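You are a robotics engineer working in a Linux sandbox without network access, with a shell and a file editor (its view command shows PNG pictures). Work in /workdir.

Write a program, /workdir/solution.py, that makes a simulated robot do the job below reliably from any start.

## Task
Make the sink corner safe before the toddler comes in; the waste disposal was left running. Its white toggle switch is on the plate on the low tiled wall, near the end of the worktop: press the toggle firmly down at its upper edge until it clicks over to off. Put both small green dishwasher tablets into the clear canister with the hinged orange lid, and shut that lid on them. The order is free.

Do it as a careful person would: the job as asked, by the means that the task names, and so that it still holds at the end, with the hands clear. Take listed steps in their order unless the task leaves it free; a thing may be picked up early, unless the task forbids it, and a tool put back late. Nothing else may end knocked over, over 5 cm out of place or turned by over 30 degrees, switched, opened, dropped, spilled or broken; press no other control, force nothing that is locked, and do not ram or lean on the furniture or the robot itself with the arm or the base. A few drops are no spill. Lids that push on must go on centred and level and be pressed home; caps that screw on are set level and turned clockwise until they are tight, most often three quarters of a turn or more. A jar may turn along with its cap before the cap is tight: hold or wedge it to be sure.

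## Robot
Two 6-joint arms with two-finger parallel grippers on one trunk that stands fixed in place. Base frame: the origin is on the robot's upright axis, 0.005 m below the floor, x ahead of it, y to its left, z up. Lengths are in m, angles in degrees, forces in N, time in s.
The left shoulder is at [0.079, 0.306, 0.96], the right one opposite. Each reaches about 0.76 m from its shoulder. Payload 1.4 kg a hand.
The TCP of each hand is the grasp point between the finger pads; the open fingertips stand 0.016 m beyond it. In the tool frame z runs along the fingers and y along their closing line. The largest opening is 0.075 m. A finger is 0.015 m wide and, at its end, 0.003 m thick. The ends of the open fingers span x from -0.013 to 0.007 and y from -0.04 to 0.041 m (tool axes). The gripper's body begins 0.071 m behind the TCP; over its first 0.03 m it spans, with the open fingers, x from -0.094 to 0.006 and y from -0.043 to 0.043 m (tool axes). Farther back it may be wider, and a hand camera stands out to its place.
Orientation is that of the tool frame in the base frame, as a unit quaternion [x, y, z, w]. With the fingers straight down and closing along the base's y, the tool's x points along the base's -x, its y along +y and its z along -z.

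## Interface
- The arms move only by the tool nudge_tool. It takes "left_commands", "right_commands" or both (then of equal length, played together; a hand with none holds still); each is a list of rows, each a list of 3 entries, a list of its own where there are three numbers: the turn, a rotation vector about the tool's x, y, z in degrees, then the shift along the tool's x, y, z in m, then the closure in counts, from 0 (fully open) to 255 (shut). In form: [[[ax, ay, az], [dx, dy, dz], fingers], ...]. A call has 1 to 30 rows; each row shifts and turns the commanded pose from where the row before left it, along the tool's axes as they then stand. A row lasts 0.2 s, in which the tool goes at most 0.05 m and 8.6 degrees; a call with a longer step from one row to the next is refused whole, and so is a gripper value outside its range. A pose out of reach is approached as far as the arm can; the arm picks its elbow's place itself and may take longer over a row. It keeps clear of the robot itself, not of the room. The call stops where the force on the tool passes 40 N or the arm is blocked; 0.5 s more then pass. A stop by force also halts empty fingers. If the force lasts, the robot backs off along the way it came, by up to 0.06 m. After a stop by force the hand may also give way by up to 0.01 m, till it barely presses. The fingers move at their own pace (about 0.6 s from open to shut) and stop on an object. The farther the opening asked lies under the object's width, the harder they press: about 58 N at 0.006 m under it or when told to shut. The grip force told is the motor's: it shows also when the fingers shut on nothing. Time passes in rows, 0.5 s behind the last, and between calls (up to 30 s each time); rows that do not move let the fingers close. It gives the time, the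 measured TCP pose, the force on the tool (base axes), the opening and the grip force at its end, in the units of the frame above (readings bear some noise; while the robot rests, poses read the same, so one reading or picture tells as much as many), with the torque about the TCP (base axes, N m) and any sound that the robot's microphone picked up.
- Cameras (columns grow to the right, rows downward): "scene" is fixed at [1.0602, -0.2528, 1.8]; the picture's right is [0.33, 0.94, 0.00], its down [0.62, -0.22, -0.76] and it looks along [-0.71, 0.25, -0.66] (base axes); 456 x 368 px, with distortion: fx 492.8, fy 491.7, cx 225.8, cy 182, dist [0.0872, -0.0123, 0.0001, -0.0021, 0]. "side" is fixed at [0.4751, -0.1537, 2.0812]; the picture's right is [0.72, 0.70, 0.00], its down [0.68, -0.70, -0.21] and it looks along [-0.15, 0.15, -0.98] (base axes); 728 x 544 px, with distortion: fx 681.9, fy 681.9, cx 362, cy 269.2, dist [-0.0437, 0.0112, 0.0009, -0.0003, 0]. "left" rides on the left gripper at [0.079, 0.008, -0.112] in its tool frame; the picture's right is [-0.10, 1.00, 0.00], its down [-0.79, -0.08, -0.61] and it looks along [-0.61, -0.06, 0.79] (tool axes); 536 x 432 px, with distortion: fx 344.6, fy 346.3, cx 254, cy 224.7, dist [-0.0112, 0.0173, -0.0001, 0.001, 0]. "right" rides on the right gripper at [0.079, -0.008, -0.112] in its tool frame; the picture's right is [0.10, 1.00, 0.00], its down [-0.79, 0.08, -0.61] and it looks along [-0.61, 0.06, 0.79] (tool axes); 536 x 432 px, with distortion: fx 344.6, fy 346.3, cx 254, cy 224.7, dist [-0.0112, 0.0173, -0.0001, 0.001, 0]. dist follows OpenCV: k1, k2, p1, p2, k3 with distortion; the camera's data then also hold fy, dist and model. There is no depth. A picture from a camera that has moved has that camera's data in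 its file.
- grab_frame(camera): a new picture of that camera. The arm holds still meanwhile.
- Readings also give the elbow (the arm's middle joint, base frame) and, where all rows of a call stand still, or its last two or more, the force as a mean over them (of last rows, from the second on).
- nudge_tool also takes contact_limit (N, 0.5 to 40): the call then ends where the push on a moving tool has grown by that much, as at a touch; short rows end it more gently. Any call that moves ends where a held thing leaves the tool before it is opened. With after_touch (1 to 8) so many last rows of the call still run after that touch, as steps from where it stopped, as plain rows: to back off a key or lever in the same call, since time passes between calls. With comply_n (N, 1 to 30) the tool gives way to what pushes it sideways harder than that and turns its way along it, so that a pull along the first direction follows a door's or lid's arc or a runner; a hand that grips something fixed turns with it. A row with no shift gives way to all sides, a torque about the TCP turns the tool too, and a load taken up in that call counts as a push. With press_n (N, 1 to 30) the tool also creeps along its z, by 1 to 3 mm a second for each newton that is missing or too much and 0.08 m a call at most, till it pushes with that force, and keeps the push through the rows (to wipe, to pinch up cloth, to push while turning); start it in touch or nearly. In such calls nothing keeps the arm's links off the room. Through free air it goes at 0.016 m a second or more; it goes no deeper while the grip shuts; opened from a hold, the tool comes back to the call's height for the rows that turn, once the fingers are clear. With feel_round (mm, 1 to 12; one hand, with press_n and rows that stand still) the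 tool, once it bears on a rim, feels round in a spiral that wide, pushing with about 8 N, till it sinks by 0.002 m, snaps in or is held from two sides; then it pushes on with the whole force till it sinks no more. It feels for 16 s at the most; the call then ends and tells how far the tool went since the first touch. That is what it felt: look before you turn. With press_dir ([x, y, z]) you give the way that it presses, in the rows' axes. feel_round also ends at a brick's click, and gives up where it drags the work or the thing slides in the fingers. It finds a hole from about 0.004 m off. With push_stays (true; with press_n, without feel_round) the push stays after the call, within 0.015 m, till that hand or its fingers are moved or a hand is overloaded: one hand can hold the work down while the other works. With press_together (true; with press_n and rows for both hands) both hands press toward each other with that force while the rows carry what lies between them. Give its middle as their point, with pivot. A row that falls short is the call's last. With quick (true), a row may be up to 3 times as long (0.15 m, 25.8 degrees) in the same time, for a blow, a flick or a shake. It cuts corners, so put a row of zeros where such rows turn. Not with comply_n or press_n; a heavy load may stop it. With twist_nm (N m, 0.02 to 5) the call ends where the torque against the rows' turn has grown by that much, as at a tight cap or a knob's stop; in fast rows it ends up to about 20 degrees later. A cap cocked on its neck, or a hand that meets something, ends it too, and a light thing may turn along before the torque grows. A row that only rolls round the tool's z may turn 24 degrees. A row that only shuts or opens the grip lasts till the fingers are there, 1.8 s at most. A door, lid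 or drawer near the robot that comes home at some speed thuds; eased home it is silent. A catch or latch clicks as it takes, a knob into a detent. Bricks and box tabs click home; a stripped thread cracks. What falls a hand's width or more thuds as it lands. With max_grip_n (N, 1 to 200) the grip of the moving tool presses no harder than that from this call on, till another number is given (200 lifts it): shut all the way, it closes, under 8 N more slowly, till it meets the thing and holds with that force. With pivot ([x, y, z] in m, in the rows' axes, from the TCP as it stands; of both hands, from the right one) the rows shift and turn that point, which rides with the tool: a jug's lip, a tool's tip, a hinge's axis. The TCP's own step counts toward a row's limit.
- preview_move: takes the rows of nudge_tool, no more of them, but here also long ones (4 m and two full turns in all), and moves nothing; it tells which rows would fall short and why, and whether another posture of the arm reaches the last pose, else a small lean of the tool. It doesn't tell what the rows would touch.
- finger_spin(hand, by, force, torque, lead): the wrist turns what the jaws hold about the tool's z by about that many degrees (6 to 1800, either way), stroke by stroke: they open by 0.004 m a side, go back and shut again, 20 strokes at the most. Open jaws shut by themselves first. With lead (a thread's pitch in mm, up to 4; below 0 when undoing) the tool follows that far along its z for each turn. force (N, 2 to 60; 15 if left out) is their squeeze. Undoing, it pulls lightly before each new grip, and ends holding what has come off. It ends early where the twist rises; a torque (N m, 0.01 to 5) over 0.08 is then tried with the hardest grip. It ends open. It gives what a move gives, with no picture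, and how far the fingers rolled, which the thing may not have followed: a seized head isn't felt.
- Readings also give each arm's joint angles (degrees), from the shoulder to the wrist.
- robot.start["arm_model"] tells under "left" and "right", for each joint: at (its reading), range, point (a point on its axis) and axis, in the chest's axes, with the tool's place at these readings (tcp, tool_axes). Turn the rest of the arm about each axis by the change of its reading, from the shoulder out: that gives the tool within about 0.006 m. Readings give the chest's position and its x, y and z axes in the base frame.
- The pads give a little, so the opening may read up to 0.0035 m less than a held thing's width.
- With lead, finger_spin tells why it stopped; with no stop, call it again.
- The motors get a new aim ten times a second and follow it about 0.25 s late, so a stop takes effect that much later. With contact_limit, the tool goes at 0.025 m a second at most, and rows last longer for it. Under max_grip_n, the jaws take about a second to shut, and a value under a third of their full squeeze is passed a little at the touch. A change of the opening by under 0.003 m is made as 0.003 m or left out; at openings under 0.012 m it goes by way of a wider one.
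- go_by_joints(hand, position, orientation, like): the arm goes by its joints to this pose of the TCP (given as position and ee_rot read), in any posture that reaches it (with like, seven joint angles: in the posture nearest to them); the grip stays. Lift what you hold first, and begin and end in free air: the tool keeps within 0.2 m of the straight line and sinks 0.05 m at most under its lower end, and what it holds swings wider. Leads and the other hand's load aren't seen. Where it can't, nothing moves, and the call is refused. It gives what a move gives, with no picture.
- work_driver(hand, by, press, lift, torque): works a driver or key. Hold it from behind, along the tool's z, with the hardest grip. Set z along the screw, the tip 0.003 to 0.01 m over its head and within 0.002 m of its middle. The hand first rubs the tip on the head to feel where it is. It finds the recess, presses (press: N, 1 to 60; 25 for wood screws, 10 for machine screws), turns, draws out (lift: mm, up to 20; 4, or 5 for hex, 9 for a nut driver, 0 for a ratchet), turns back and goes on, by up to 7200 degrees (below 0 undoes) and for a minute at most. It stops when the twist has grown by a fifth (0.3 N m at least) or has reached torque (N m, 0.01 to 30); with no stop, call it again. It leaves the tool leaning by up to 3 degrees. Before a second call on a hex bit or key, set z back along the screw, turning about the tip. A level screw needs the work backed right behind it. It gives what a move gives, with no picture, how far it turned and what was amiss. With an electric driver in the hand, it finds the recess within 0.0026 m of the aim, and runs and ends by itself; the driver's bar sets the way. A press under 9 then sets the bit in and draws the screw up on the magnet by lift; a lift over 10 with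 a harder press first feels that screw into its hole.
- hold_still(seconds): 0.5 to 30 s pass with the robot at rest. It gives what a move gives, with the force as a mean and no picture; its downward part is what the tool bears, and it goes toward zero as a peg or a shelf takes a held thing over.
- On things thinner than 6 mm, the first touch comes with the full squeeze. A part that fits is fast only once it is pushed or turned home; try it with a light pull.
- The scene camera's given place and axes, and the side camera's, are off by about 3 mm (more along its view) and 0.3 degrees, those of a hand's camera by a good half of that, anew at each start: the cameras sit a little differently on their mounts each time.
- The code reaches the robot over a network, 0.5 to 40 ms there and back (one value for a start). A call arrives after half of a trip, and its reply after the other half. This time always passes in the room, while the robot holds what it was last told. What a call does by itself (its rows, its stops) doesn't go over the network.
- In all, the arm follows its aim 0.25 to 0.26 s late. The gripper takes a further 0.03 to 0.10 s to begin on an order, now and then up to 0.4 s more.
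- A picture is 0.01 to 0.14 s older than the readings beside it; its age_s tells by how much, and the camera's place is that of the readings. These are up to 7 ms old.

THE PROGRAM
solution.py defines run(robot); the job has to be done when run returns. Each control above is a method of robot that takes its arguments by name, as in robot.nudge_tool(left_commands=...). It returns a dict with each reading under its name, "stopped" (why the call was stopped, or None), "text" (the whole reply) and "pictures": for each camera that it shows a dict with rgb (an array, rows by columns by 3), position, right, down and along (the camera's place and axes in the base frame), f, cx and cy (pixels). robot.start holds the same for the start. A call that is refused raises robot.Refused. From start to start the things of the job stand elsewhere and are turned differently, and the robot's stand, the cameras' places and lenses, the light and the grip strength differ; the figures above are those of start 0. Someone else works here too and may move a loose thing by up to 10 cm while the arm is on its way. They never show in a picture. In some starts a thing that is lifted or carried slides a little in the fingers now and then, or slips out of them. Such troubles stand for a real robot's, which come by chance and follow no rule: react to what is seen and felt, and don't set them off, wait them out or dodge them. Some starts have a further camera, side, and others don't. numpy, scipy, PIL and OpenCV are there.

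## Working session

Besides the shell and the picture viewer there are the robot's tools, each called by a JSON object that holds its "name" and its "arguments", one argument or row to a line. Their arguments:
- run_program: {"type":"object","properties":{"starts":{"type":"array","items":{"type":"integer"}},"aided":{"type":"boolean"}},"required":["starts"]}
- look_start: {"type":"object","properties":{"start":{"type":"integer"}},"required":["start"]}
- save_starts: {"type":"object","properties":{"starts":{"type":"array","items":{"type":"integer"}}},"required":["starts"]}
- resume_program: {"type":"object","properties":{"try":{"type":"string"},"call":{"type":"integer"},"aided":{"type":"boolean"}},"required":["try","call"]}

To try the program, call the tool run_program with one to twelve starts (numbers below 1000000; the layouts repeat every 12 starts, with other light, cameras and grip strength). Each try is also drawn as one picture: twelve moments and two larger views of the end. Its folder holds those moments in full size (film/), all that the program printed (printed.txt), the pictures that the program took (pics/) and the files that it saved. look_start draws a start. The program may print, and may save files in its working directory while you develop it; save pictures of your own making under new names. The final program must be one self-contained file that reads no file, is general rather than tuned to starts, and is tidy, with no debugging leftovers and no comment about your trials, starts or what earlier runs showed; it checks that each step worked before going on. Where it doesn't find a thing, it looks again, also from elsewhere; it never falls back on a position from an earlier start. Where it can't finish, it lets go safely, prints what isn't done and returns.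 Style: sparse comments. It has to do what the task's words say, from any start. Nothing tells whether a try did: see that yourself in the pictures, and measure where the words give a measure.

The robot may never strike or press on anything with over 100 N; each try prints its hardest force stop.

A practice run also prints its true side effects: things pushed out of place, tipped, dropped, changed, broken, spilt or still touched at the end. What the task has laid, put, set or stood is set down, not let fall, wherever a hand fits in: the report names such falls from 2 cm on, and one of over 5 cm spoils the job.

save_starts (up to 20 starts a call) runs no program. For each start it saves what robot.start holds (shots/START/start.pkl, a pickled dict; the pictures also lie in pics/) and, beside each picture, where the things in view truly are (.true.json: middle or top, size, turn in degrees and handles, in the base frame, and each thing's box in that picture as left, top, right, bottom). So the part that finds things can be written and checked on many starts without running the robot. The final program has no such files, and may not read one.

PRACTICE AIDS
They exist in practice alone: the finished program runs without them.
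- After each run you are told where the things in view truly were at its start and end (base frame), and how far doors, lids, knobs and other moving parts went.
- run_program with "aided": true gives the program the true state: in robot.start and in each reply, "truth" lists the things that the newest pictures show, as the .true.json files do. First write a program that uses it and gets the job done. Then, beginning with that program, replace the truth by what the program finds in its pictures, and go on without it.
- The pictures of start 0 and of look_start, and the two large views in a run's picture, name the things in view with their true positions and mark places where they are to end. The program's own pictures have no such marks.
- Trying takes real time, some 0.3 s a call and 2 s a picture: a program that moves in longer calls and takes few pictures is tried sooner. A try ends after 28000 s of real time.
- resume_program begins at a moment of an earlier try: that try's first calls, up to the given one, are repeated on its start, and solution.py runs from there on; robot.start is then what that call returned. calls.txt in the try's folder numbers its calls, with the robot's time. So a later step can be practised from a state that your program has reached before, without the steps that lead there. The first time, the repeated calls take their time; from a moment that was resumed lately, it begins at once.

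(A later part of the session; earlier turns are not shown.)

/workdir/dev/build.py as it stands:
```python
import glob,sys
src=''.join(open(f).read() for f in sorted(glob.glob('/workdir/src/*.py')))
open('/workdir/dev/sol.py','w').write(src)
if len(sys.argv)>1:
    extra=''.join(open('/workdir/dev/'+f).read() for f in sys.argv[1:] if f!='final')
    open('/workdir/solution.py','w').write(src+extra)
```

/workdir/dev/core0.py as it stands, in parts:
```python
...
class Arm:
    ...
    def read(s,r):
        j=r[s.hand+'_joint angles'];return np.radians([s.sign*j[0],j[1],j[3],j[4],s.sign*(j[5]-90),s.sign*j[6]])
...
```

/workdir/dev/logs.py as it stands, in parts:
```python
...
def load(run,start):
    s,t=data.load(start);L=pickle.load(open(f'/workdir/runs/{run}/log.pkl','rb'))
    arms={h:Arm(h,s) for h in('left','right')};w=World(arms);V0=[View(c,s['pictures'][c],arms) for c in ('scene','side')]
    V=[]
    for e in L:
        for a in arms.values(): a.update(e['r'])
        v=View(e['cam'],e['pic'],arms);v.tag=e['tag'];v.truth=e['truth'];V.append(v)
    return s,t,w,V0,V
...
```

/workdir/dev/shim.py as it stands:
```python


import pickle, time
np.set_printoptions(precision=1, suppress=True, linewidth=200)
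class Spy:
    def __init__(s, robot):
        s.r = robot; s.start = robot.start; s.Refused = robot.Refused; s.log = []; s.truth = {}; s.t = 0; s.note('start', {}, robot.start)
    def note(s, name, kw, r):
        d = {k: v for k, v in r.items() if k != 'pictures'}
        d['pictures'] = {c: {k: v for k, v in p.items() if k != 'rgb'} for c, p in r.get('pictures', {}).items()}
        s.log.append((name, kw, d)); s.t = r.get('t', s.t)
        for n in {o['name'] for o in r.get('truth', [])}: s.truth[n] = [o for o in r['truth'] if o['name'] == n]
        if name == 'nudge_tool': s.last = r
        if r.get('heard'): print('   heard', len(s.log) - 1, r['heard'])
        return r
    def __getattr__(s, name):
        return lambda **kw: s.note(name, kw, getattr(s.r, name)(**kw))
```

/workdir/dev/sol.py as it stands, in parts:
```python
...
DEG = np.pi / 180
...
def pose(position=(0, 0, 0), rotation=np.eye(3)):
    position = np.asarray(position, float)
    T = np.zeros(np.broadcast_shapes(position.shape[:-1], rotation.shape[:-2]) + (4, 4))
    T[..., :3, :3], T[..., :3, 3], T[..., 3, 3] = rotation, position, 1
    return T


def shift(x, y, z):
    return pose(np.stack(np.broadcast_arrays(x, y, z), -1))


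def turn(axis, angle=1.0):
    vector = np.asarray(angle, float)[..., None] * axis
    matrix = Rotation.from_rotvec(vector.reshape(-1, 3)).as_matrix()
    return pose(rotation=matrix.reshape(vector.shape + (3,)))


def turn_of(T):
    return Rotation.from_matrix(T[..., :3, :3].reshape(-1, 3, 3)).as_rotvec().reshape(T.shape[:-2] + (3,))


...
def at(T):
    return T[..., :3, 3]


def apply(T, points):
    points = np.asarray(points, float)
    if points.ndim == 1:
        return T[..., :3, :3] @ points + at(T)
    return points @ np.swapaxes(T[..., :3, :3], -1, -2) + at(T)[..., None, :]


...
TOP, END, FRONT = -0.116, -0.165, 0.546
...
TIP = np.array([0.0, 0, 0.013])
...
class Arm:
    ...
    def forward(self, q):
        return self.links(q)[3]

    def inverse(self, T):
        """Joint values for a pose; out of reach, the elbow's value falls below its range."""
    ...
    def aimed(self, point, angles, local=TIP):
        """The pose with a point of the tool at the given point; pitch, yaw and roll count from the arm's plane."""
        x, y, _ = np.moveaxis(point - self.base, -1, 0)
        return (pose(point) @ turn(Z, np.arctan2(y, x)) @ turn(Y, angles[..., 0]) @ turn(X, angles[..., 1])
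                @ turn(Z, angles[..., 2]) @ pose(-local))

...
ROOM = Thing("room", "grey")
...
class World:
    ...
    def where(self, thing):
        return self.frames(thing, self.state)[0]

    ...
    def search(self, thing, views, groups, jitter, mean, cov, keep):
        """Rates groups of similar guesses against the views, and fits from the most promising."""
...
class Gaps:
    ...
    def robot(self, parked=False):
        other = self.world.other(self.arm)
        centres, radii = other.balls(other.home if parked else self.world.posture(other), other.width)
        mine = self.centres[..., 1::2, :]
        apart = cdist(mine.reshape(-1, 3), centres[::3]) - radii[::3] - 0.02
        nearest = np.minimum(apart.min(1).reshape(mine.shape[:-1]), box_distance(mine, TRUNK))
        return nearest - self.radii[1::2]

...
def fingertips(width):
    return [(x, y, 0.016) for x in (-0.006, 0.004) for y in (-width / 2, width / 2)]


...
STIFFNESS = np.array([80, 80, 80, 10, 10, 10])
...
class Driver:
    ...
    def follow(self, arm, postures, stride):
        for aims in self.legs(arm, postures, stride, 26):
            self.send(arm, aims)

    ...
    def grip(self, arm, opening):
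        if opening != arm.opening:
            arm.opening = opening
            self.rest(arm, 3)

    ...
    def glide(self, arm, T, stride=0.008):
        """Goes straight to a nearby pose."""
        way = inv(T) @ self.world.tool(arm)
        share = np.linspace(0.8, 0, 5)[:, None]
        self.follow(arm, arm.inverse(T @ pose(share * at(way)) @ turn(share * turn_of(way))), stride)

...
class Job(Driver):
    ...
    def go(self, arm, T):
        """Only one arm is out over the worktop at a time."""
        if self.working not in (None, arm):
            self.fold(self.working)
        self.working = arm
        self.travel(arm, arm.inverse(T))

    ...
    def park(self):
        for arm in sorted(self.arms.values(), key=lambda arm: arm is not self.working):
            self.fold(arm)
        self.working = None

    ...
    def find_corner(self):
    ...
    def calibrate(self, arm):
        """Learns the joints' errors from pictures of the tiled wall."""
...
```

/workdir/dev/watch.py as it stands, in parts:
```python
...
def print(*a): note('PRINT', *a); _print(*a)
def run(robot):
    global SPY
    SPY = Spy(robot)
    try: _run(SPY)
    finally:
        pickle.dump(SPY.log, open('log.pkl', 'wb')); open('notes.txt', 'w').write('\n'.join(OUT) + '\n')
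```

```bash
cd /workdir && cat > solution.py <<'E'
import numpy as np
from scipy.spatial.transform import Rotation
def show(tag,r):
    print(tag,r['t'],r['right_position'],r['right_joint angles'],r['right_wrist_force'],{a:b for a,b in r.items() if not a.startswith(('left','right_','chest','pict','text','t','right j'))})
def run(robot):
    r=robot.start;show('start',r)
    z=[[[0,0,0],[0,0,0],255]]
    for i in range(3): r=robot.nudge_tool(right_commands=z*3);show('rest',r)
    R=Rotation.from_quat(r['right_ee_rot'])
    up=R.inv().apply([0,0,.005]).tolist()
    r=robot.nudge_tool(right_commands=[[[0,0,0],up,255]]*5+[[[0,0,0],[0,0,-.01],255]]*5+z*3);show('back',r)
    for i in range(3):
        print('ask',r['right_position'],r['right_ee_rot'])
        try:
            r2=robot.go_by_joints(hand='right',position=r['right_position'],orientation=r['right_ee_rot'],like=r['right_joint angles']);show('gbj',r2)
        except robot.Refused as e: print('refused',e)
        r2=robot.nudge_tool(right_commands=z*3);show('rest',r2)
    p=[0.7121, -0.3923, 1.0768]
    r2=robot.go_by_joints(hand='right',position=p,orientation=r['right_ee_rot'],like=r['right_joint angles']);show('gbj',r2);print(r2['text'][-400:])
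    for i in range(2): r2=robot.nudge_tool(right_commands=z*3);show('rest',r2)
    r2=robot.nudge_tool(right_commands=[[[0,0,0],[0,0,-.01],255]]*3+[[[0,0,0],[0,0,.01],255]]*3+z*3);show('wiggle',r2)
    print(robot.preview_move(right_commands=[[[0,0,0],[0,0,0],255],[[0,0,0],[0,0,.5],255]])['text'])
E
```

```text
(no output)
```

{"name": "resume_program", "arguments": {
  "try": "017_start1202",
  "call": 76
}}

```text
start 1202: the program ran to its end; ended at 146 s after 15 calls; force stops 0; side effects: none; picture: runs/018_start1202/film.png
truly, at the start (base frame, m): disposal switch middle [0.77, -0.394, 1.033], turned to 40.0 degrees (shut 0.0, open 40.0); dishwasher tablet middle [0.601, 0.136, 0.922], turned 21.0 degrees; vacuum canister middle [0.587, -0.134, 0.963], turned 33.0 degrees; dishwasher tablet middle [0.49, -0.054, 0.922], turned 129.0 degrees; vacuum canister lid middle [0.539, -0.061, 1.072], turned to 100.0 degrees (shut 0.0, open 100.0); dishwasher program dial middle [0.581, 0.146, 0.796], turned to 0.0 degrees (shut 0.0, open 240.0); drying mat middle [0.608, -0.143, 0.917], its own corners [[0.819, -0.11, 0.92], [0.702, 0.045, 0.919], [0.401, -0.176, 0.917], [0.527, -0.333, 0.917]], 100% lying open; vacuum canister pump middle [0.5, 0.0, 1.046], slid to -0.0 (shut 0.0, open 0.03); vacuum indicator peg middle [0.501, -0.068, 1.1], slid to -0.0 (shut 0.0, open 0.01); vacuum canister release button middle [0.563, -0.031, 1.1], slid to -0.0 (shut 0.0, open 0.004)
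truly, at the end (base frame, m): disposal switch middle [0.77, -0.394, 1.033], turned to 39.8 degrees (shut 0.0, open 40.0); dishwasher tablet middle [0.601, 0.136, 0.922], turned 21.0 degrees; vacuum canister middle [0.587, -0.134, 0.963], turned 33.0 degrees; dishwasher tablet middle [0.49, -0.054, 0.922], turned 129.0 degrees; vacuum canister lid middle [0.539, -0.061, 1.072], turned to 100.0 degrees (shut 0.0, open 100.0); travel tumbler middle [0.941, -0.495, 1.224], turned 130.0 degrees; bottle nipple middle [0.87, -0.195, 0.942], turned 130.0 degrees; shelf riser middle [0.821, -0.57, 1.229], turned 130.0 degrees; drying mat middle [0.608, -0.143, 0.917], its own corners [[0.819, -0.11, 0.92], [0.702, 0.045, 0.919], [0.401, -0.176, 0.917], [0.527, -0.333, 0.917]], 100% lying open; pill bottle middle [0.785, -0.546, 1.364], turned 146.0 degrees; vacuum canister pump middle [0.5, 0.0, 1.046], slid to -0.0 (shut 0.0, open 0.03); pill bottle middle [0.819, -0.516, 1.372], turned 151.0 degrees; medicine basket middle [0.821, -0.57, 1.391], turned 130.0 degrees; pacifier middle [0.737, -0.078, 0.937], turned 126.0 degrees; travel tumbler middle [1.016, -0.523, 1.224], turned 130.0 degrees; pill bottle cap middle [0.785, -0.546, 1.401], turned 146.0 degrees
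truly, parts that move: disposal switch turns from 0 (shut) to 40 (open) degrees: 40 at the start, 36.6 to 40 on the way, 39.8 at the end; vacuum canister lid turns from 0 (shut) to 100 (open) degrees: 100 at the start, 100 to 100 on the way, 100 at the end; dishwasher program dial turns from 0 (shut) to 240 (open) degrees: 0 at the start, 0 to 0 on the way, 0 at the end; vacuum canister pump slides from 0 (shut) to 30 (open) mm: -0 at the start, -0 to -0 on the way, -0 at the end; vacuum indicator peg slides from 0 (shut) to 10 (open) mm: -0 at the start, -0 to -0 on the way, -0 at the end; vacuum canister release button slides from 0 (shut) to 4 (open) mm: -0 at the start, -0 to -0 on the way, -0 at the end
.3] {'stopped': None, 'stops so far': 1}
rest 130.9 [0.7611, -0.3957, 1.043] [-5.8, 51.9, 0.0, 50.1, 4.3, 85.1, -61.0] [-11.8, 0.8, -2.2] {'stopped': None, 'stops so far': 1}
rest 132.0 [0.7611, -0.3957, 1.043] [-5.8, 51.9, 0.0, 50.1, 4.3, 85.1, -61.0] [-10.0, 0.9, -3.1] {'stopped': None, 'stops so far': 1}
back 135.2 [0.7151, -0.3939, 1.0596] [-6.2, 39.4, 0.0, 64.9, 5.4, 84.8, -60.8] [7.4, -0.3, 0.9] {'stopped': None, 'stops so far': 1}
ask [0.7151, -0.3939, 1.0596] [-0.399, 0.713, -0.286, 0.5]
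gbj 135.9 [0.7151, -0.3931, 1.0581] [-6.1, 39.4, 0.0, 64.9, 5.6, 84.9, -60.9] [0.8, 0.5, -0.1] {'stopped': None, 'stops so far': 1}
rest 137.0 [0.7151, -0.393, 1.0581] [-6.1, 39.4, 0.0, 64.9, 5.6, 84.9, -60.9] [0.7, -0.1, -0.3] {'stopped': None, 'stops so far': 1}
ask [0.7151, -0.3939, 1.0596] [-0.399, 0.713, -0.286, 0.5]
gbj 137.8 [0.7151, -0.393, 1.0581] [-6.1, 39.4, 0.0, 64.9, 5.6, 84.9, -60.9] [0.0, -0.3, -0.5] {'stopped': None, 'stops so far': 1}
rest 138.9 [0.7151, -0.393, 1.0581] [-6.1, 39.4, 0.0, 64.9, 5.6, 84.9, -60.9] [-0.5, -0.3, -0.5] {'stopped': None, 'stops so far': 1}
ask [0.7151, -0.3939, 1.0596] [-0.399, 0.713, -0.286, 0.5]
gbj 139.6 [0.7151, -0.393, 1.0581] [-6.1, 39.4, 0.0, 64.9, 5.6, 84.9, -60.9] [-1.5, 1.0, 0.0] {'stopped': None, 'stops so far': 1}
rest 140.7 [0.7151, -0.393, 1.0581] [-6.1, 39.4, 0.0, 64.9, 5.6, 84.9, -60.9] [-0.1, -0.2, -0.6] {'stopped': None, 'stops so far': 1}
gbj 141.5 [0.7133, -0.3916, 1.0636] [-5.9, 39.4, 0.0, 63.0, 8.4, 84.9, -60.8] [3.4, -0.4, -1.5] {'stopped': None, 'stops so far': 1}
, -0.3916, 1.0636]
right_ee_rot: [-0.401, 0.718, -0.282, 0.494]
right_wrist_force: [3.4, -0.4, -1.5]
right_ft_torque: [-0.03, -0.09, 0.02]
right_width: 0.0
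right_gripper_force: 10.4
right_joint angles: [-5.9, 39.4, 0.0, 63.0, 8.4, 84.9, -60.8]
right_elbow: [0.2461, -0.319, 1.164]
chest position: [0.0001, -0.0002, 0.96]
chest axes: [[1.0, 0.0, 0.0], [0.0, 1.0, 0.0], [0.0, 0.0, 1.0]]
stops so far: 1
rest 142.6 [0.7134, -0.392, 1.0634] [-6.0, 39.4, 0.0, 63.0, 8.4, 84.9, -60.9] [0.2, 0.5, -2.0] {'stopped': None, 'stops so far': 1}
rest 143.8 [0.7134, -0.392, 1.0634] [-6.0, 39.4, 0.0, 63.0, 8.4, 84.9, -60.9] [-0.2, -1.1, -1.1] {'stopped': None, 'stops so far': 1}
wiggle 146.1 [0.7097, -0.3913, 1.0816] [-5.9, 37.6, 0.0, 63.5, 7.9, 84.9, -60.9] [-5.8, 1.4, -2.0] {'stopped': None, 'stops so far': 1}
right hand would fall short: row 2 (row 2: the arm is stretched; short by 0.434 m and 0.0 degrees; no clear posture reaches the last pose from here)
```

```bash
cd /workdir && cat > solution.py <<'E'
import numpy as np
from scipy.spatial.transform import Rotation
def show(tag,r):
    print(tag,r['t'],r['right_position'],r['right_joint angles'],r['right_wrist_force'],{a:b for a,b in r.items() if not a.startswith(('left','right_','chest','pict','text','t','right j'))})
def run(robot):
    r=robot.start;show('start',r)
    z=[[[0,0,0],[0,0,0],255]]
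    for n in (14,18,22,26):
        R=Rotation.from_quat(r['right_ee_rot'])
        r=robot.nudge_tool(right_commands=z*10,press_n=n,press_dir=R.inv().apply([0,0,-1]).tolist());show(n,r)
        if r.get('heard') or r['stopped']: break
E
```

```text
(no output)
```

{"name": "resume_program", "arguments": {
  "try": "017_start1202",
  "call": 72
}}

```text
start 1202: the program ran to its end; ended at 127 s after 2 calls; force stops 0; side effects: grinder switch is still touched; picture: runs/019_start1202/film.png
truly, at the start (base frame, m): disposal switch middle [0.77, -0.394, 1.033], turned to 40.0 degrees (shut 0.0, open 40.0); dishwasher tablet middle [0.601, 0.136, 0.922], turned 21.0 degrees; vacuum canister middle [0.587, -0.134, 0.963], turned 33.0 degrees; dishwasher tablet middle [0.49, -0.054, 0.922], turned 129.0 degrees; vacuum canister lid middle [0.539, -0.061, 1.072], turned to 100.0 degrees (shut 0.0, open 100.0); dishwasher program dial middle [0.581, 0.146, 0.796], turned to 0.0 degrees (shut 0.0, open 240.0); drying mat middle [0.608, -0.143, 0.917], its own corners [[0.819, -0.11, 0.92], [0.702, 0.045, 0.919], [0.401, -0.176, 0.917], [0.527, -0.333, 0.917]], 100% lying open; vacuum canister pump middle [0.5, 0.0, 1.046], slid to -0.0 (shut 0.0, open 0.03); vacuum indicator peg middle [0.501, -0.068, 1.1], slid to -0.0 (shut 0.0, open 0.01); vacuum canister release button middle [0.563, -0.031, 1.1], slid to -0.0 (shut 0.0, open 0.004)
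truly, at the end (base frame, m): disposal switch middle [0.77, -0.394, 1.025], turned to -0.0 degrees (shut 0.0, open 40.0); dishwasher tablet middle [0.601, 0.136, 0.922], turned 21.0 degrees; vacuum canister middle [0.587, -0.134, 0.963], turned 33.0 degrees; dishwasher tablet middle [0.49, -0.054, 0.922], turned 129.0 degrees; vacuum canister lid middle [0.539, -0.061, 1.072], turned to 100.0 degrees (shut 0.0, open 100.0); bottle nipple middle [0.87, -0.195, 0.942], turned 130.0 degrees; travel tumbler middle [0.941, -0.495, 1.224], turned 130.0 degrees; drying mat middle [0.608, -0.143, 0.917], its own corners [[0.819, -0.11, 0.92], [0.702, 0.045, 0.919], [0.401, -0.176, 0.917], [0.527, -0.333, 0.917]], 100% lying open; shelf riser middle [0.821, -0.57, 1.229], turned 130.0 degrees; vacuum canister pump middle [0.5, 0.0, 1.046], slid to -0.0 (shut 0.0, open 0.03); pacifier middle [0.737, -0.078, 0.937], turned 126.0 degrees; travel tumbler middle [1.016, -0.523, 1.224], turned 130.0 degrees; medicine basket middle [0.821, -0.57, 1.391], turned 130.0 degrees; plastic cup middle [0.883, -0.064, 1.01], turned 130.0 degrees; pill bottle middle [0.819, -0.516, 1.372], turned 151.0 degrees; pill bottle middle [0.785, -0.546, 1.364], turned 146.0 degrees
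truly, parts that move: disposal switch turns from 0 (shut) to 40 (open) degrees: 40 at the start, -0 to 40 on the way, -0 at the end; vacuum canister lid turns from 0 (shut) to 100 (open) degrees: 100 at the start, 100 to 100 on the way, 100 at the end; dishwasher program dial turns from 0 (shut) to 240 (open) degrees: 0 at the start, 0 to 0 on the way, 0 at the end; vacuum canister pump slides from 0 (shut) to 30 (open) mm: -0 at the start, -0 to -0 on the way, -0 at the end; vacuum indicator peg slides from 0 (shut) to 10 (open) mm: -0 at the start, -0 to -0 on the way, -0 at the end; vacuum canister release button slides from 0 (shut) to 4 (open) mm: -0 at the start, -0 to -0 on the way, -0 at the end
start 121.6 [0.7608, -0.3943, 1.0343] [-5.8, 52.7, 0.0, 48.9, 6.1, 85.0, -60.3] [-1.1, 0.0, 11.0] {'stopped': None, 'arm_model': {'left': {'at': [-0.31, 26.65, 0.0, 93.14, 59.73, 90.41, -0.34], 'range': [[-148.0, 173.0], [-88.0, 118.0], [0.0, 0.0], [2.0, 175.0], [-88.0, 88.0], [2.0, 178.0], [-118.0, 118.0]], 'point': [[0.06, 0.3, -0.0409], [0.08, 0.3001, 0.0], [0.08, 0.3001, 0.0], [0.1984, 0.3007, 0.2359], [0.4409, 0.302, 0.1663], [0.481, 0.3022, 0.0926], [0.4417, 0.3023, 0.057]], 'axis': [[0.0, 0.0, -1.0], [-0.0053, 1.0, 0.0], [0.0, 0.0, 0.0], [-0.0053, 1.0, 0.0], [-0.0053, 1.0, 0.0], [1.0, 0.0053, 0.0082], [-0.0082, -0.0072, 0.9999]], 'slides': [False, False, False, False, False, False, False], 'tcp': [0.3988, 0.3033, -0.0744], 'tool_axes': [[-1.0, 0.0006, -0.0082], [0.0005, 1.0, 0.0072], [0.0082, 0.0072, -0.9999]]}, 'right': {'at': [-0.29, 7.96, 0.0, 118.34, 53.61, 89.58, -0.23], 'range': [[-148.0, 173.0], [-88.0, 118.0], [0.0, 0.0], [2.0, 175.0], [-88.0, 88.0], [2.0, 178.0], [-118.0, 118.0]], 'point': [[0.06, -0.3, -0.0409], [0.08, -0.3001, 0.0], [0.08, -0.3001, 0.0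], [0.1165, -0.3003, 0.2615], [0.3495, -0.3014, 0.1648], [0.3892, -0.3017, 0.0908], [0.3497, -0.3012, 0.0555]], 'axis': [[0.0, 0.0, 1.0], [0.0051, 1.0, 0.0], [0.0, 0.0, 0.0], [0.0051, 1.0, 0.0], [0.0051, 1.0, 0.0], [-1.0, 0.0051, -0.0017], [0.0017, 0.0074, -1.0]], 'slides': [False, False, False, False, False, False, False], 'tcp': [0.3059, -0.3002, -0.0756], 'tool_axes': [[-1.0, 0.0011, -0.0017], [0.001, 1.0, 0.0074], [0.0017, 0.0074, -1.0]]}}}
14 124.2 [0.7609, -0.3941, 1.0335] [-5.7, 51.2, 0.0, 54.1, -0.1, 85.1, -60.3] [3.4, 0.2, 13.2] {'stopped': None}
18 126.7 [0.7583, -0.392, 1.0268] [-5.6, 49.3, 0.0, 62.6, -10.5, 85.0, -60.7] [6.7, -1.2, 12.7] {'stopped': None, 'heard': 'click'}
```

```bash
cd /workdir && cat > dev/exp3.py <<'E'

def run(robot):
    job = Job(robot); job.find_corner(); job.park(); arm = job.arms['right']; job.calibrate(arm)
    w = job.world
    for pitch, mode in ((1.9, 0), (2.4, 0), (1.9, 1)):
        T = arm.aimed(apply(w.where(ROOM), [END + .025, 0.1, TOP + .004]), np.array([pitch, 0, -1.0]))
        job.grip(arm, 0); job.go(arm, shift(0, 0, .04) @ T); job.glide(arm, T)
        q = arm.inverse(T); lever = (apply(arm.forward(q + 1e-4 * np.eye(6)), TIP)[:, 2] - apply(T, TIP)[2]) / 1e-4
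        try:
            for force in np.arange(0, 34 if mode == 0 else 15, 1.5):
                job.follow(arm, np.array([q - force * lever / STIFFNESS]), 0.01)
                last = (force, robot.last['right_wrist_force'], ((arm.aim - arm.read) / DEG).round(), round(norm(at(arm.command - arm.read_pose)), 3), round(norm(turn_of(inv(arm.command) @ arm.read_pose)) / DEG))
            print(pitch, 'no stop', last)
            if mode:
                for n in (18, 22, 26, 30, 30):
                    r = robot.nudge_tool(right_commands=[[[0,0,0],[0,0,0],255]] * 10, press_n=n, press_dir=(-arm.read_pose[2, :3]).tolist())
                    print(n, r['right_position'], r['right_joint angles'], r['right_wrist_force'], r['stopped'])
                    if r['stopped']: break
                return
        except Trouble as e: print(pitch, last, str(e)[:100])
        r = robot.go_by_joints(hand='right', position=at(arm.read_pose).tolist(), orientation=Rotation.from_matrix(arm.read_pose[:3, :3]).as_quat().tolist(), like=robot.last['right_joint angles'])
        print('resync', at(arm.read_pose).tolist(), r['right_position'], r['t'] - robot.last['t'], r['stopped'])
        job.glide(arm, shift(0, 0, .04) @ T)
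_r = run
def run(robot): _r(Spy(robot))
E
python3 dev/build.py shim.py exp3.py
```

```text
(no output)
```

{"name": "run_program", "arguments": {
  "starts": [1202],
  "aided": true
}}

```text
start 1202: the program ran to its end; ended at 167 s after 93 calls; force stops 0; side effects: none; picture: runs/020_start1202/film.png
truly, at the start (base frame, m): disposal switch middle [0.77, -0.394, 1.033], turned to 40.0 degrees (shut 0.0, open 40.0); dishwasher tablet middle [0.601, 0.136, 0.922], turned 21.0 degrees; vacuum canister middle [0.587, -0.134, 0.963], turned 33.0 degrees; dishwasher tablet middle [0.49, -0.054, 0.922], turned 129.0 degrees; vacuum canister lid middle [0.539, -0.061, 1.072], turned to 100.0 degrees (shut 0.0, open 100.0); dishwasher program dial middle [0.581, 0.146, 0.796], turned to 0.0 degrees (shut 0.0, open 240.0); drying mat middle [0.608, -0.143, 0.917], its own corners [[0.819, -0.11, 0.92], [0.702, 0.045, 0.919], [0.401, -0.176, 0.917], [0.527, -0.333, 0.917]], 100% lying open; vacuum canister pump middle [0.5, 0.0, 1.046], slid to -0.0 (shut 0.0, open 0.03); vacuum indicator peg middle [0.501, -0.068, 1.1], slid to -0.0 (shut 0.0, open 0.01); vacuum canister release button middle [0.563, -0.031, 1.1], slid to -0.0 (shut 0.0, open 0.004)
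truly, at the end (base frame, m): disposal switch middle [0.77, -0.394, 1.033], turned to 40.0 degrees (shut 0.0, open 40.0); dishwasher tablet middle [0.601, 0.136, 0.922], turned 21.0 degrees; vacuum canister middle [0.587, -0.134, 0.963], turned 33.0 degrees; dishwasher tablet middle [0.49, -0.054, 0.922], turned 129.0 degrees; vacuum canister lid middle [0.539, -0.061, 1.072], turned to 100.0 degrees (shut 0.0, open 100.0); drying mat middle [0.608, -0.143, 0.917], its own corners [[0.819, -0.11, 0.92], [0.702, 0.045, 0.919], [0.401, -0.176, 0.917], [0.527, -0.333, 0.917]], 100% lying open; vacuum canister pump middle [0.5, 0.0, 1.046], slid to -0.0 (shut 0.0, open 0.03); bottle nipple middle [0.87, -0.195, 0.942], turned 130.0 degrees; pacifier middle [0.737, -0.078, 0.937], turned 126.0 degrees; dishwasher program dial middle [0.581, 0.146, 0.796], turned to 0.0 degrees (shut 0.0, open 240.0); vacuum canister release button middle [0.563, -0.031, 1.1], slid to -0.0 (shut 0.0, open 0.004); vacuum indicator peg middle [0.501, -0.068, 1.1], slid to -0.0 (shut 0.0, open 0.01)
truly, parts that move: disposal switch turns from 0 (shut) to 40 (open) degrees: 40 at the start, 40 to 40 on the way, 40 at the end; vacuum canister lid turns from 0 (shut) to 100 (open) degrees: 100 at the start, 100 to 100 on the way, 100 at the end; dishwasher program dial turns from 0 (shut) to 240 (open) degrees: 0 at the start, 0 to 0 on the way, 0 at the end; vacuum canister pump slides from 0 (shut) to 30 (open) mm: -0 at the start, -0 to -0 on the way, -0 at the end; vacuum indicator peg slides from 0 (shut) to 10 (open) mm: -0 at the start, -0 to -0 on the way, -0 at the end; vacuum canister release button slides from 0 (shut) to 4 (open) mm: -0 at the start, -0 to -0 on the way, -0 at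 the end
1.9 (np.float64(19.5), [-4.4, -0.4, 18.0], array([-0.,  7.,  5., 24., -2.,  4.]), np.float64(0.199), 36) the right arm did not get there: stopped in row 5 (right hand): the arm was blocked (hand on somethi
resync [0.592, -0.418, 0.9291] [0.5923, -0.4178, 0.9291] 0.7999999999999972 None
2.4 (np.float64(25.5), [-1.5, 0.9, 23.6], array([-0.,  9.,  7., 20., -5.,  3.]), np.float64(0.194), 37) the right arm did not get there: stopped in row 5 (right hand): the arm was blocked (hand on somethi
resync [0.5974, -0.418, 0.928] [0.5976, -0.4176, 0.9289] 0.6999999999999886 None
1.9 no stop (np.float64(13.5), [0.0, 0.3, 13.5], array([-0.,  5.,  4., 17., -1.,  3.]), np.float64(0.145), 26)
18 [0.5885, -0.4144, 0.9119] [-6.8, 29.6, 0.0, 122.6, -46.5, 95.3, -54.8] [-1.4, 0.0, 16.3] None
22 [0.5867, -0.4132, 0.904] [-6.8, 31.8, 0.0, 124.5, -53.1, 95.3, -52.9] [-3.5, -0.7, 23.2] None
26 [0.5857, -0.414, 0.9068] [-6.8, 33.8, 0.0, 126.4, -61.5, 95.7, -52.0] [-9.0, 0.5, 29.1] None
30 [0.5821, -0.4182, 0.9308] [-7.0, 37.4, 0.0, 129.0, -79.3, 96.6, -51.9] [-3.8, 0.2, 4.0] stopped in row 10 (right hand): the arm was blocked (hand on something outside); the commanded pose is now the measured one
```

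```bash
cd /workdir/dev && export OMP_NUM_THREADS=1 && cat > t_touch.py <<'E'
from sol import *
import glob,pickle,re
rows=[]
for f in sorted(glob.glob('../runs/01[3-7]*/notes.txt')):
    L=pickle.load(open(f.replace('notes.txt','log.pkl'),'rb'));N=open(f).read().split('\n')
    for i,l in enumerate(N[2:],2):
        m=re.search(r'grip (\w+) 0 (\d\d\.\d)',l);t=re.search(r'^ *(\d+) .*see tablet ok.*in tool (\[.*\])',N[i-1]);s=re.search(r'settled (\[.*?\]) trim (.*)',N[i-2])
        if m and t and s:
            k=int(t[1])-1;r=L[k][2];h=m[1];R=Rotation.from_quat(r[h+'_ee_rot']).as_matrix()
            p=np.array(eval(t[2]));low=(np.array(fingertips(.056))@R[2]).min()*1e3
            rows.append((np.degrees(np.arccos(-R[2,2])),np.degrees(np.arcsin(R[2,1])),low-(p@R[2]-7.5),eval(s[1])[2],r[h+'_wrist_force'][2],float(m[2])))
rows=np.array(sorted(rows));np.set_printoptions(precision=0,suppress=True,linewidth=220)
print(rows[rows[:,4]>5].T);print(rows[rows[:,4]<=5].T)
E
python3 build.py; python3 t_touch.py
```

```text
[[25. 27. 28. 33. 36.]
 [-2. -0. -2. -3.  1.]
 [ 4.  3.  2.  3.  2.]
 [ 3.  2.  2.  3.  4.]
 [14.  6.  6. 10.  8.]
 [25. 35. 35. 26. 26.]]
[[18. 23. 24. 26. 26. 27. 27. 27. 28. 28. 28. 28. 28. 29. 29. 29. 30. 30. 30. 30. 31. 31. 36. 38. 38. 41. 42. 43. 43. 44. 44. 46. 51. 53. 55.]
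 [ 0. -1. -1. -1.  0. -3.  1.  0. -3.  2. -3. -2.  8. -1.  0.  1. -2. -1.  3. -2. -0. -0. -1.  2. -1.  2.  1. -2. -2. -1. -2. -5. -1. -0. -1.]
 [ 5.  2.  3.  1.  3.  3.  1.  5.  1.  1.  3. -0.  5.  4.  2.  0.  1.  2. -6.  2.  4.  4.  3.  1.  2.  5.  2.  2.  2.  2.  2.  3.  3.  4.  2.]
 [ 3.  2.  2. -1.  2.  2.  0.  1.  2.  1.  2. -1.  1.  1.  1.  0.  1.  1.  1.  2.  2.  2.  0.  1.  2.  2. -1.  1.  1.  1.  1.  3.  2.  2.  2.]
 [ 2.  2.  0.  2.  3.  3.  2. -0.  1. -1.  2. -1.  1.  2. -1.  4.  2.  2.  0.  4.  1.  3.  2. -0.  1. -2. -1.  1.  1.  4.  2.  4.  5.  2.  0.]
 [26. 14. 25. 36. 26. 25. 26. 35. 25. 36. 26. 35. 36. 35. 26. 26. 35. 25. 14. 26. 36. 35. 26. 36. 26. 25. 25. 26. 26. 25. 25. 25. 35. 35. 25.]]
```

```bash
cd /workdir/dev && export OMP_NUM_THREADS=1 && cat > t_lag2.py <<'E'
from sol import *
import glob,pickle,re
A=[];TR=[]
for f in sorted(glob.glob('../runs/01[3-7]*/log.pkl')):
    L=pickle.load(open(f,'rb'));N=open(f.replace('log.pkl','notes.txt')).read().split('\n')
    S={}
    for i,l in enumerate(N[:-1]):
        m=re.search(r'^ *(\d+) .*settled (\[.*?\])',l)
        if m:
            t=re.search(r'see tablet ok.*in tool (\[.*\])',N[i+1]);S[int(m[1])]=(eval(m[2]),bool(t and eval(t[1])[2]<24))
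    P=lambda r,h: pose(r[h+'_position'],Rotation.from_quat(r[h+'_ee_rot']).as_matrix())
    C={h:P(L[0][2],h) for h in('left','right')}
    for k,(n,kw,r) in enumerate(L):
        if n!='nudge_tool': continue
        h=[x for x in kw if x.endswith('commands')][0].split('_')[0]
        for a,d,_ in kw[h+'_commands']: C[h]=C[h]@pose(d)@turn(np.array(a)*DEG)
        if r['stopped'] or any('as far' in x for x in r): break
        lag=norm(at(C[h]-P(r,h)))*1e3
        if k in S:
            A.append((lag,norm(S[k][0]),S[k][1],r[h+'_wrist_force'][2]))
            if lag>18 and not S[k][1]: print(f[8:-8],k,round(lag),S[k])
A=np.array(A);np.set_printoptions(precision=0,suppress=True,linewidth=220)
print(np.percentile(A[A[:,2]==0,0],[50,75,90,95,99,100]));B=A[A[:,2]==1];print(B[np.argsort(B[:,0])].T)
E
python3 t_lag2.py
```

```text
013_start27 128 51 ([6, -3, 9], False)
013_start29 80 52 ([-3, 0, 2], False)
013_start29 207 64 ([0, -3, 3], False)
013_start30 74 49 ([0, 0, 4], False)
013_start30 122 21 ([2, -1, 2], False)
013_start30 145 27 ([4, -3, 4], False)
013_start31 108 32 ([2, -1, 6], False)
013_start31 115 50 ([1, 0, 5], False)
013_start31 122 64 ([1, 0, 3], False)
013_start31 147 24 ([2, -2, 2], False)
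013_start33 133 54 ([5, -4, 9], False)
013_start34 76 46 ([-1, 1, 3], False)
014_start240019 85 52 ([3, -1, 3], False)
014_start240019 129 44 ([3, 2, 7], False)
014_start240019 136 66 ([3, 2, 5], False)
014_start240019 143 82 ([2, 1, 4], False)
014_start500002 71 58 ([-3, 2, 3], False)
014_start500007 78 38 ([2, 0, 2], False)
015_start36 139 46 ([0, -1, 3], False)
015_start38 141 24 ([3, -1, 4], False)
015_start38 148 41 ([3, -1, 4], False)
015_start38 155 56 ([2, 0, 4], False)
017_start1201 110 66 ([-6, -1, 0], False)
017_start47 139 98 ([2, -1, 0], False)
[ 5.  7. 10. 33. 64. 98.]
[[ 4.  4.  5.  5.  5.  5.  5.  5.  6.  6.  6.  7.  7.  7.  7.  7.  7.  8.  8.  8.  9.  9.  9. 11. 11. 12. 12. 12. 13. 14. 14. 15. 15. 15. 16. 16. 18. 18. 18. 19. 19. 19. 19. 20. 21. 22. 23. 25. 26. 27. 28. 29. 32. 33.
  33. 35. 35. 37. 40. 45. 49.]
 [ 2.  1.  1.  2.  2.  1.  1.  1.  1.  1.  1.  1.  1.  1.  1.  1.  2.  2.  1.  2.  2.  2.  2.  2.  2.  2.  3.  3.  2.  1.  2.  2.  3.  3.  2.  3.  3.  4.  3.  2.  4.  3.  4.  3.  4.  3.  4.  5.  3.  5.  3.  4.  4.  3.
   3.  4.  4.  4.  5.  4.  6.]
 [ 1.  1.  1.  1.  1.  1.  1.  1.  1.  1.  1.  1.  1.  1.  1.  1.  1.  1.  1.  1.  1.  1.  1.  1.  1.  1.  1.  1.  1.  1.  1.  1.  1.  1.  1.  1.  1.  1.  1.  1.  1.  1.  1.  1.  1.  1.  1.  1.  1.  1.  1.  1.  1.  1.
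   1.  1.  1.  1.  1.  1.  1.]
 [ 0.  1. -1.  2.  1.  4.  1. -1.  4.  2. -1. -1.  1.  2.  4.  2.  2.  1.  2.  3.  1.  1.  0. -0.  2.  5.  3.  2. -0.  2.  2.  4.  8.  2.  3.  9.  9.  4.  3.  6.  4.  4.  8.  8.  8. 10.  5. 11.  4.  8. 10. 14.  6.  8.
  10. 14.  4. 12. 10. 11. 22.]]
```

```bash
cd /workdir && cat dev/ed.py && grep -h -o "grip [a-z]* 0 [0-9]\.[0-9]" runs/01[1-7]*/notes.txt | awk '{print $4}' | sort | uniq -c | tr '\n' ' '; cat dev/t_plan.py dev/t_park.py; cat dev/upset.py dev/cfg.py
```

```text
def sub(p,*pairs):
    p='/workdir/src/'+p;s=open(p).read()
    for a,b in zip(pairs[::2],pairs[1::2]):
        assert s.count(a)==1,(p,a,s.count(a))
        s=s.replace(a,b)
    open(p,'w').write(s)
def between(p,a,b,new):
    p='/workdir/src/'+p;s=open(p).read();assert s.count(a)==1,(p,a,s.count(a))
    i=s.index(a);j=s.index(b,i) if b else len(s)
    open(p,'w').write(s[:i]+new+s[j:])
     79 0.0       2 0.6       1 0.9       6 4.3 from sol import *
import data,time,sys
np.set_printoptions(precision=2,suppress=True,linewidth=200)
HOME=np.array([0,-35,125,30,0,0])*DEG
def truth_world(i):
    s,t=data.load(i);o,R,yaw=data.room(t);c=data.get(t,'vacuum canister')[0]
    arms={h:Arm(h,s) for h in('left','right')};w=World(arms)
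    w.state,w.cov=w.afresh('room',np.r_[o,yaw*DEG],[.0005,.0005,.0005,.004])
    w.state,w.cov=w.afresh('canister',np.r_[R.T@(np.array(c['centre'])+[0,0,.044]-o),(c['yaw']-yaw)*DEG,0,0,WIDE_OPEN],[.001,.001,.0005,.007,.015,.015,.003]);w.canister_seen=True
    w.tablets=[Tablet(R.T@(x['centre']-o),(x['yaw']-yaw)*DEG) for x in data.get(t,'dishwasher tablet')]
    return w
def one(i):
    w=truth_world(i);A=list(w.arms.values());t0=time.time();out='%6d'%i
    for a in A:
        a.home=a.inverse(Park(w,a).path[0]);r=Route(w,a,a.home,OPEN);p=r.find();out+=' route %2d %2d'%(r.end_gaps[0]*1e3,r.margin*1e3);a.read=a.home
    f=lambda m:'%5.1f'%min(99,m.cost)
    out+=' | flick'+''.join(f(Flick(w,a)) for a in A)
    for t in w.tablets:
        out+=' | tab'
        for a in A:
            g=Grasp(w,a,t);out+=f(g)
            if g.possible:
                T=g.path[-1];a.held=inv(T)@w.where(ROOM)@t.place;a.held_up=T[2,:3];out+='>'+f(Deposit(w,a));a.held=None
            else: out+=' '*6
    out+=' | swing'+''.join(f(Swing(w,a)) for a in A)
    w.state[w.slots['canister'][6]]=0
    out+=' | press'+''.join(f(Press(w,a)) for a in A)
    return out+' %.0fs'%(time.time()-t0)
if __name__=='__main__':
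    from multiprocessing import Pool
    for o in Pool(2).imap(one,data.starts()[int(sys.argv[1]):int(sys.argv[2])]): print(o,flush=True)
import sys;sys.argv=['',0,0]
from t_plan import *
for i in range(12):
    w=truth_world(i);w=w[0] if isinstance(w,tuple) else w
    for a in w.arms.values():
        p=Park(w,a);q=a.inverse(p.path[0]);g=Gaps(w,a,q,OPEN);a.home=q
        print(i,a.name,'%.2f'%p.cost,(q/DEG).round(),'%.3f %.3f'%(g.furniture().min(),g.lid().min()),end='   ')
    print()

# dev only: my own stand-ins for slips and moved things, and a missing side camera
_run2 = run
def run(robot):
    seed = int(abs(robot.start['pictures']['scene']['position'][0]) * 1e4); R = np.random.default_rng(seed)
    if NOSIDE: robot.start['pictures'].pop('side', None)
    left = {'slip': SLIPS, 'tab': TABS, 'can': CANS}; wait = [R.integers(0, 3)]
    _send = Driver.send
    def send(j, arm, aims):
        _send(j, arm, aims)
        if arm.held is not None and arm.gripping and left['slip']:
            wait[0] -= 1
            if wait[0] < 0:
                left['slip'] -= 1; wait[0] = R.integers(0, 4)
                note('UPSET slip at', mm(at(inv(j.world.where(ROOM)) @ j.world.tool(arm))))
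                arm.opening = .05; _send(j, arm, [arm.aim] * 3); arm.opening = 0; _send(j, arm, [arm.aim] * 5)
    Driver.send = send
    def offset(): a = R.uniform(0, 7); return R.uniform(.03, .1) * np.array([np.cos(a), np.sin(a), 0])
    _pick = Job.pick
    def pick(j):
        if left['tab']:
            left['tab'] -= 1
            for t in j.world.loose():
                s = t.spot + offset()
                while brink_distance(s) < .02 or BOWL.outline(*apply(inv(upright(j.world['canister'])), s)[:2]) < .03: s = t.spot + offset()
                note('UPSET tablet', mm(t.spot), mm(s)); t.spot = s
        _pick(j)
    Job.pick = pick
    for nm in ('carry', 'swing_lid'):
        def wrap_(f):
            def g(j, *a):
                if left['can'] and R.random() < .6:
                    left['can'] -= 1; d = offset(); note('UPSET canister', mm(d))
                    for t in j.world.stored(): t.spot = t.spot + d
                    j.world.state[j.world.slots['canister'][:3]] += d
                f(j, *a)
            return g
        setattr(Job, nm, wrap_(getattr(Job, nm)))
    _run2(robot)
NOSIDE, SLIPS, TABS, CANS = True, 0, 0, 3
```

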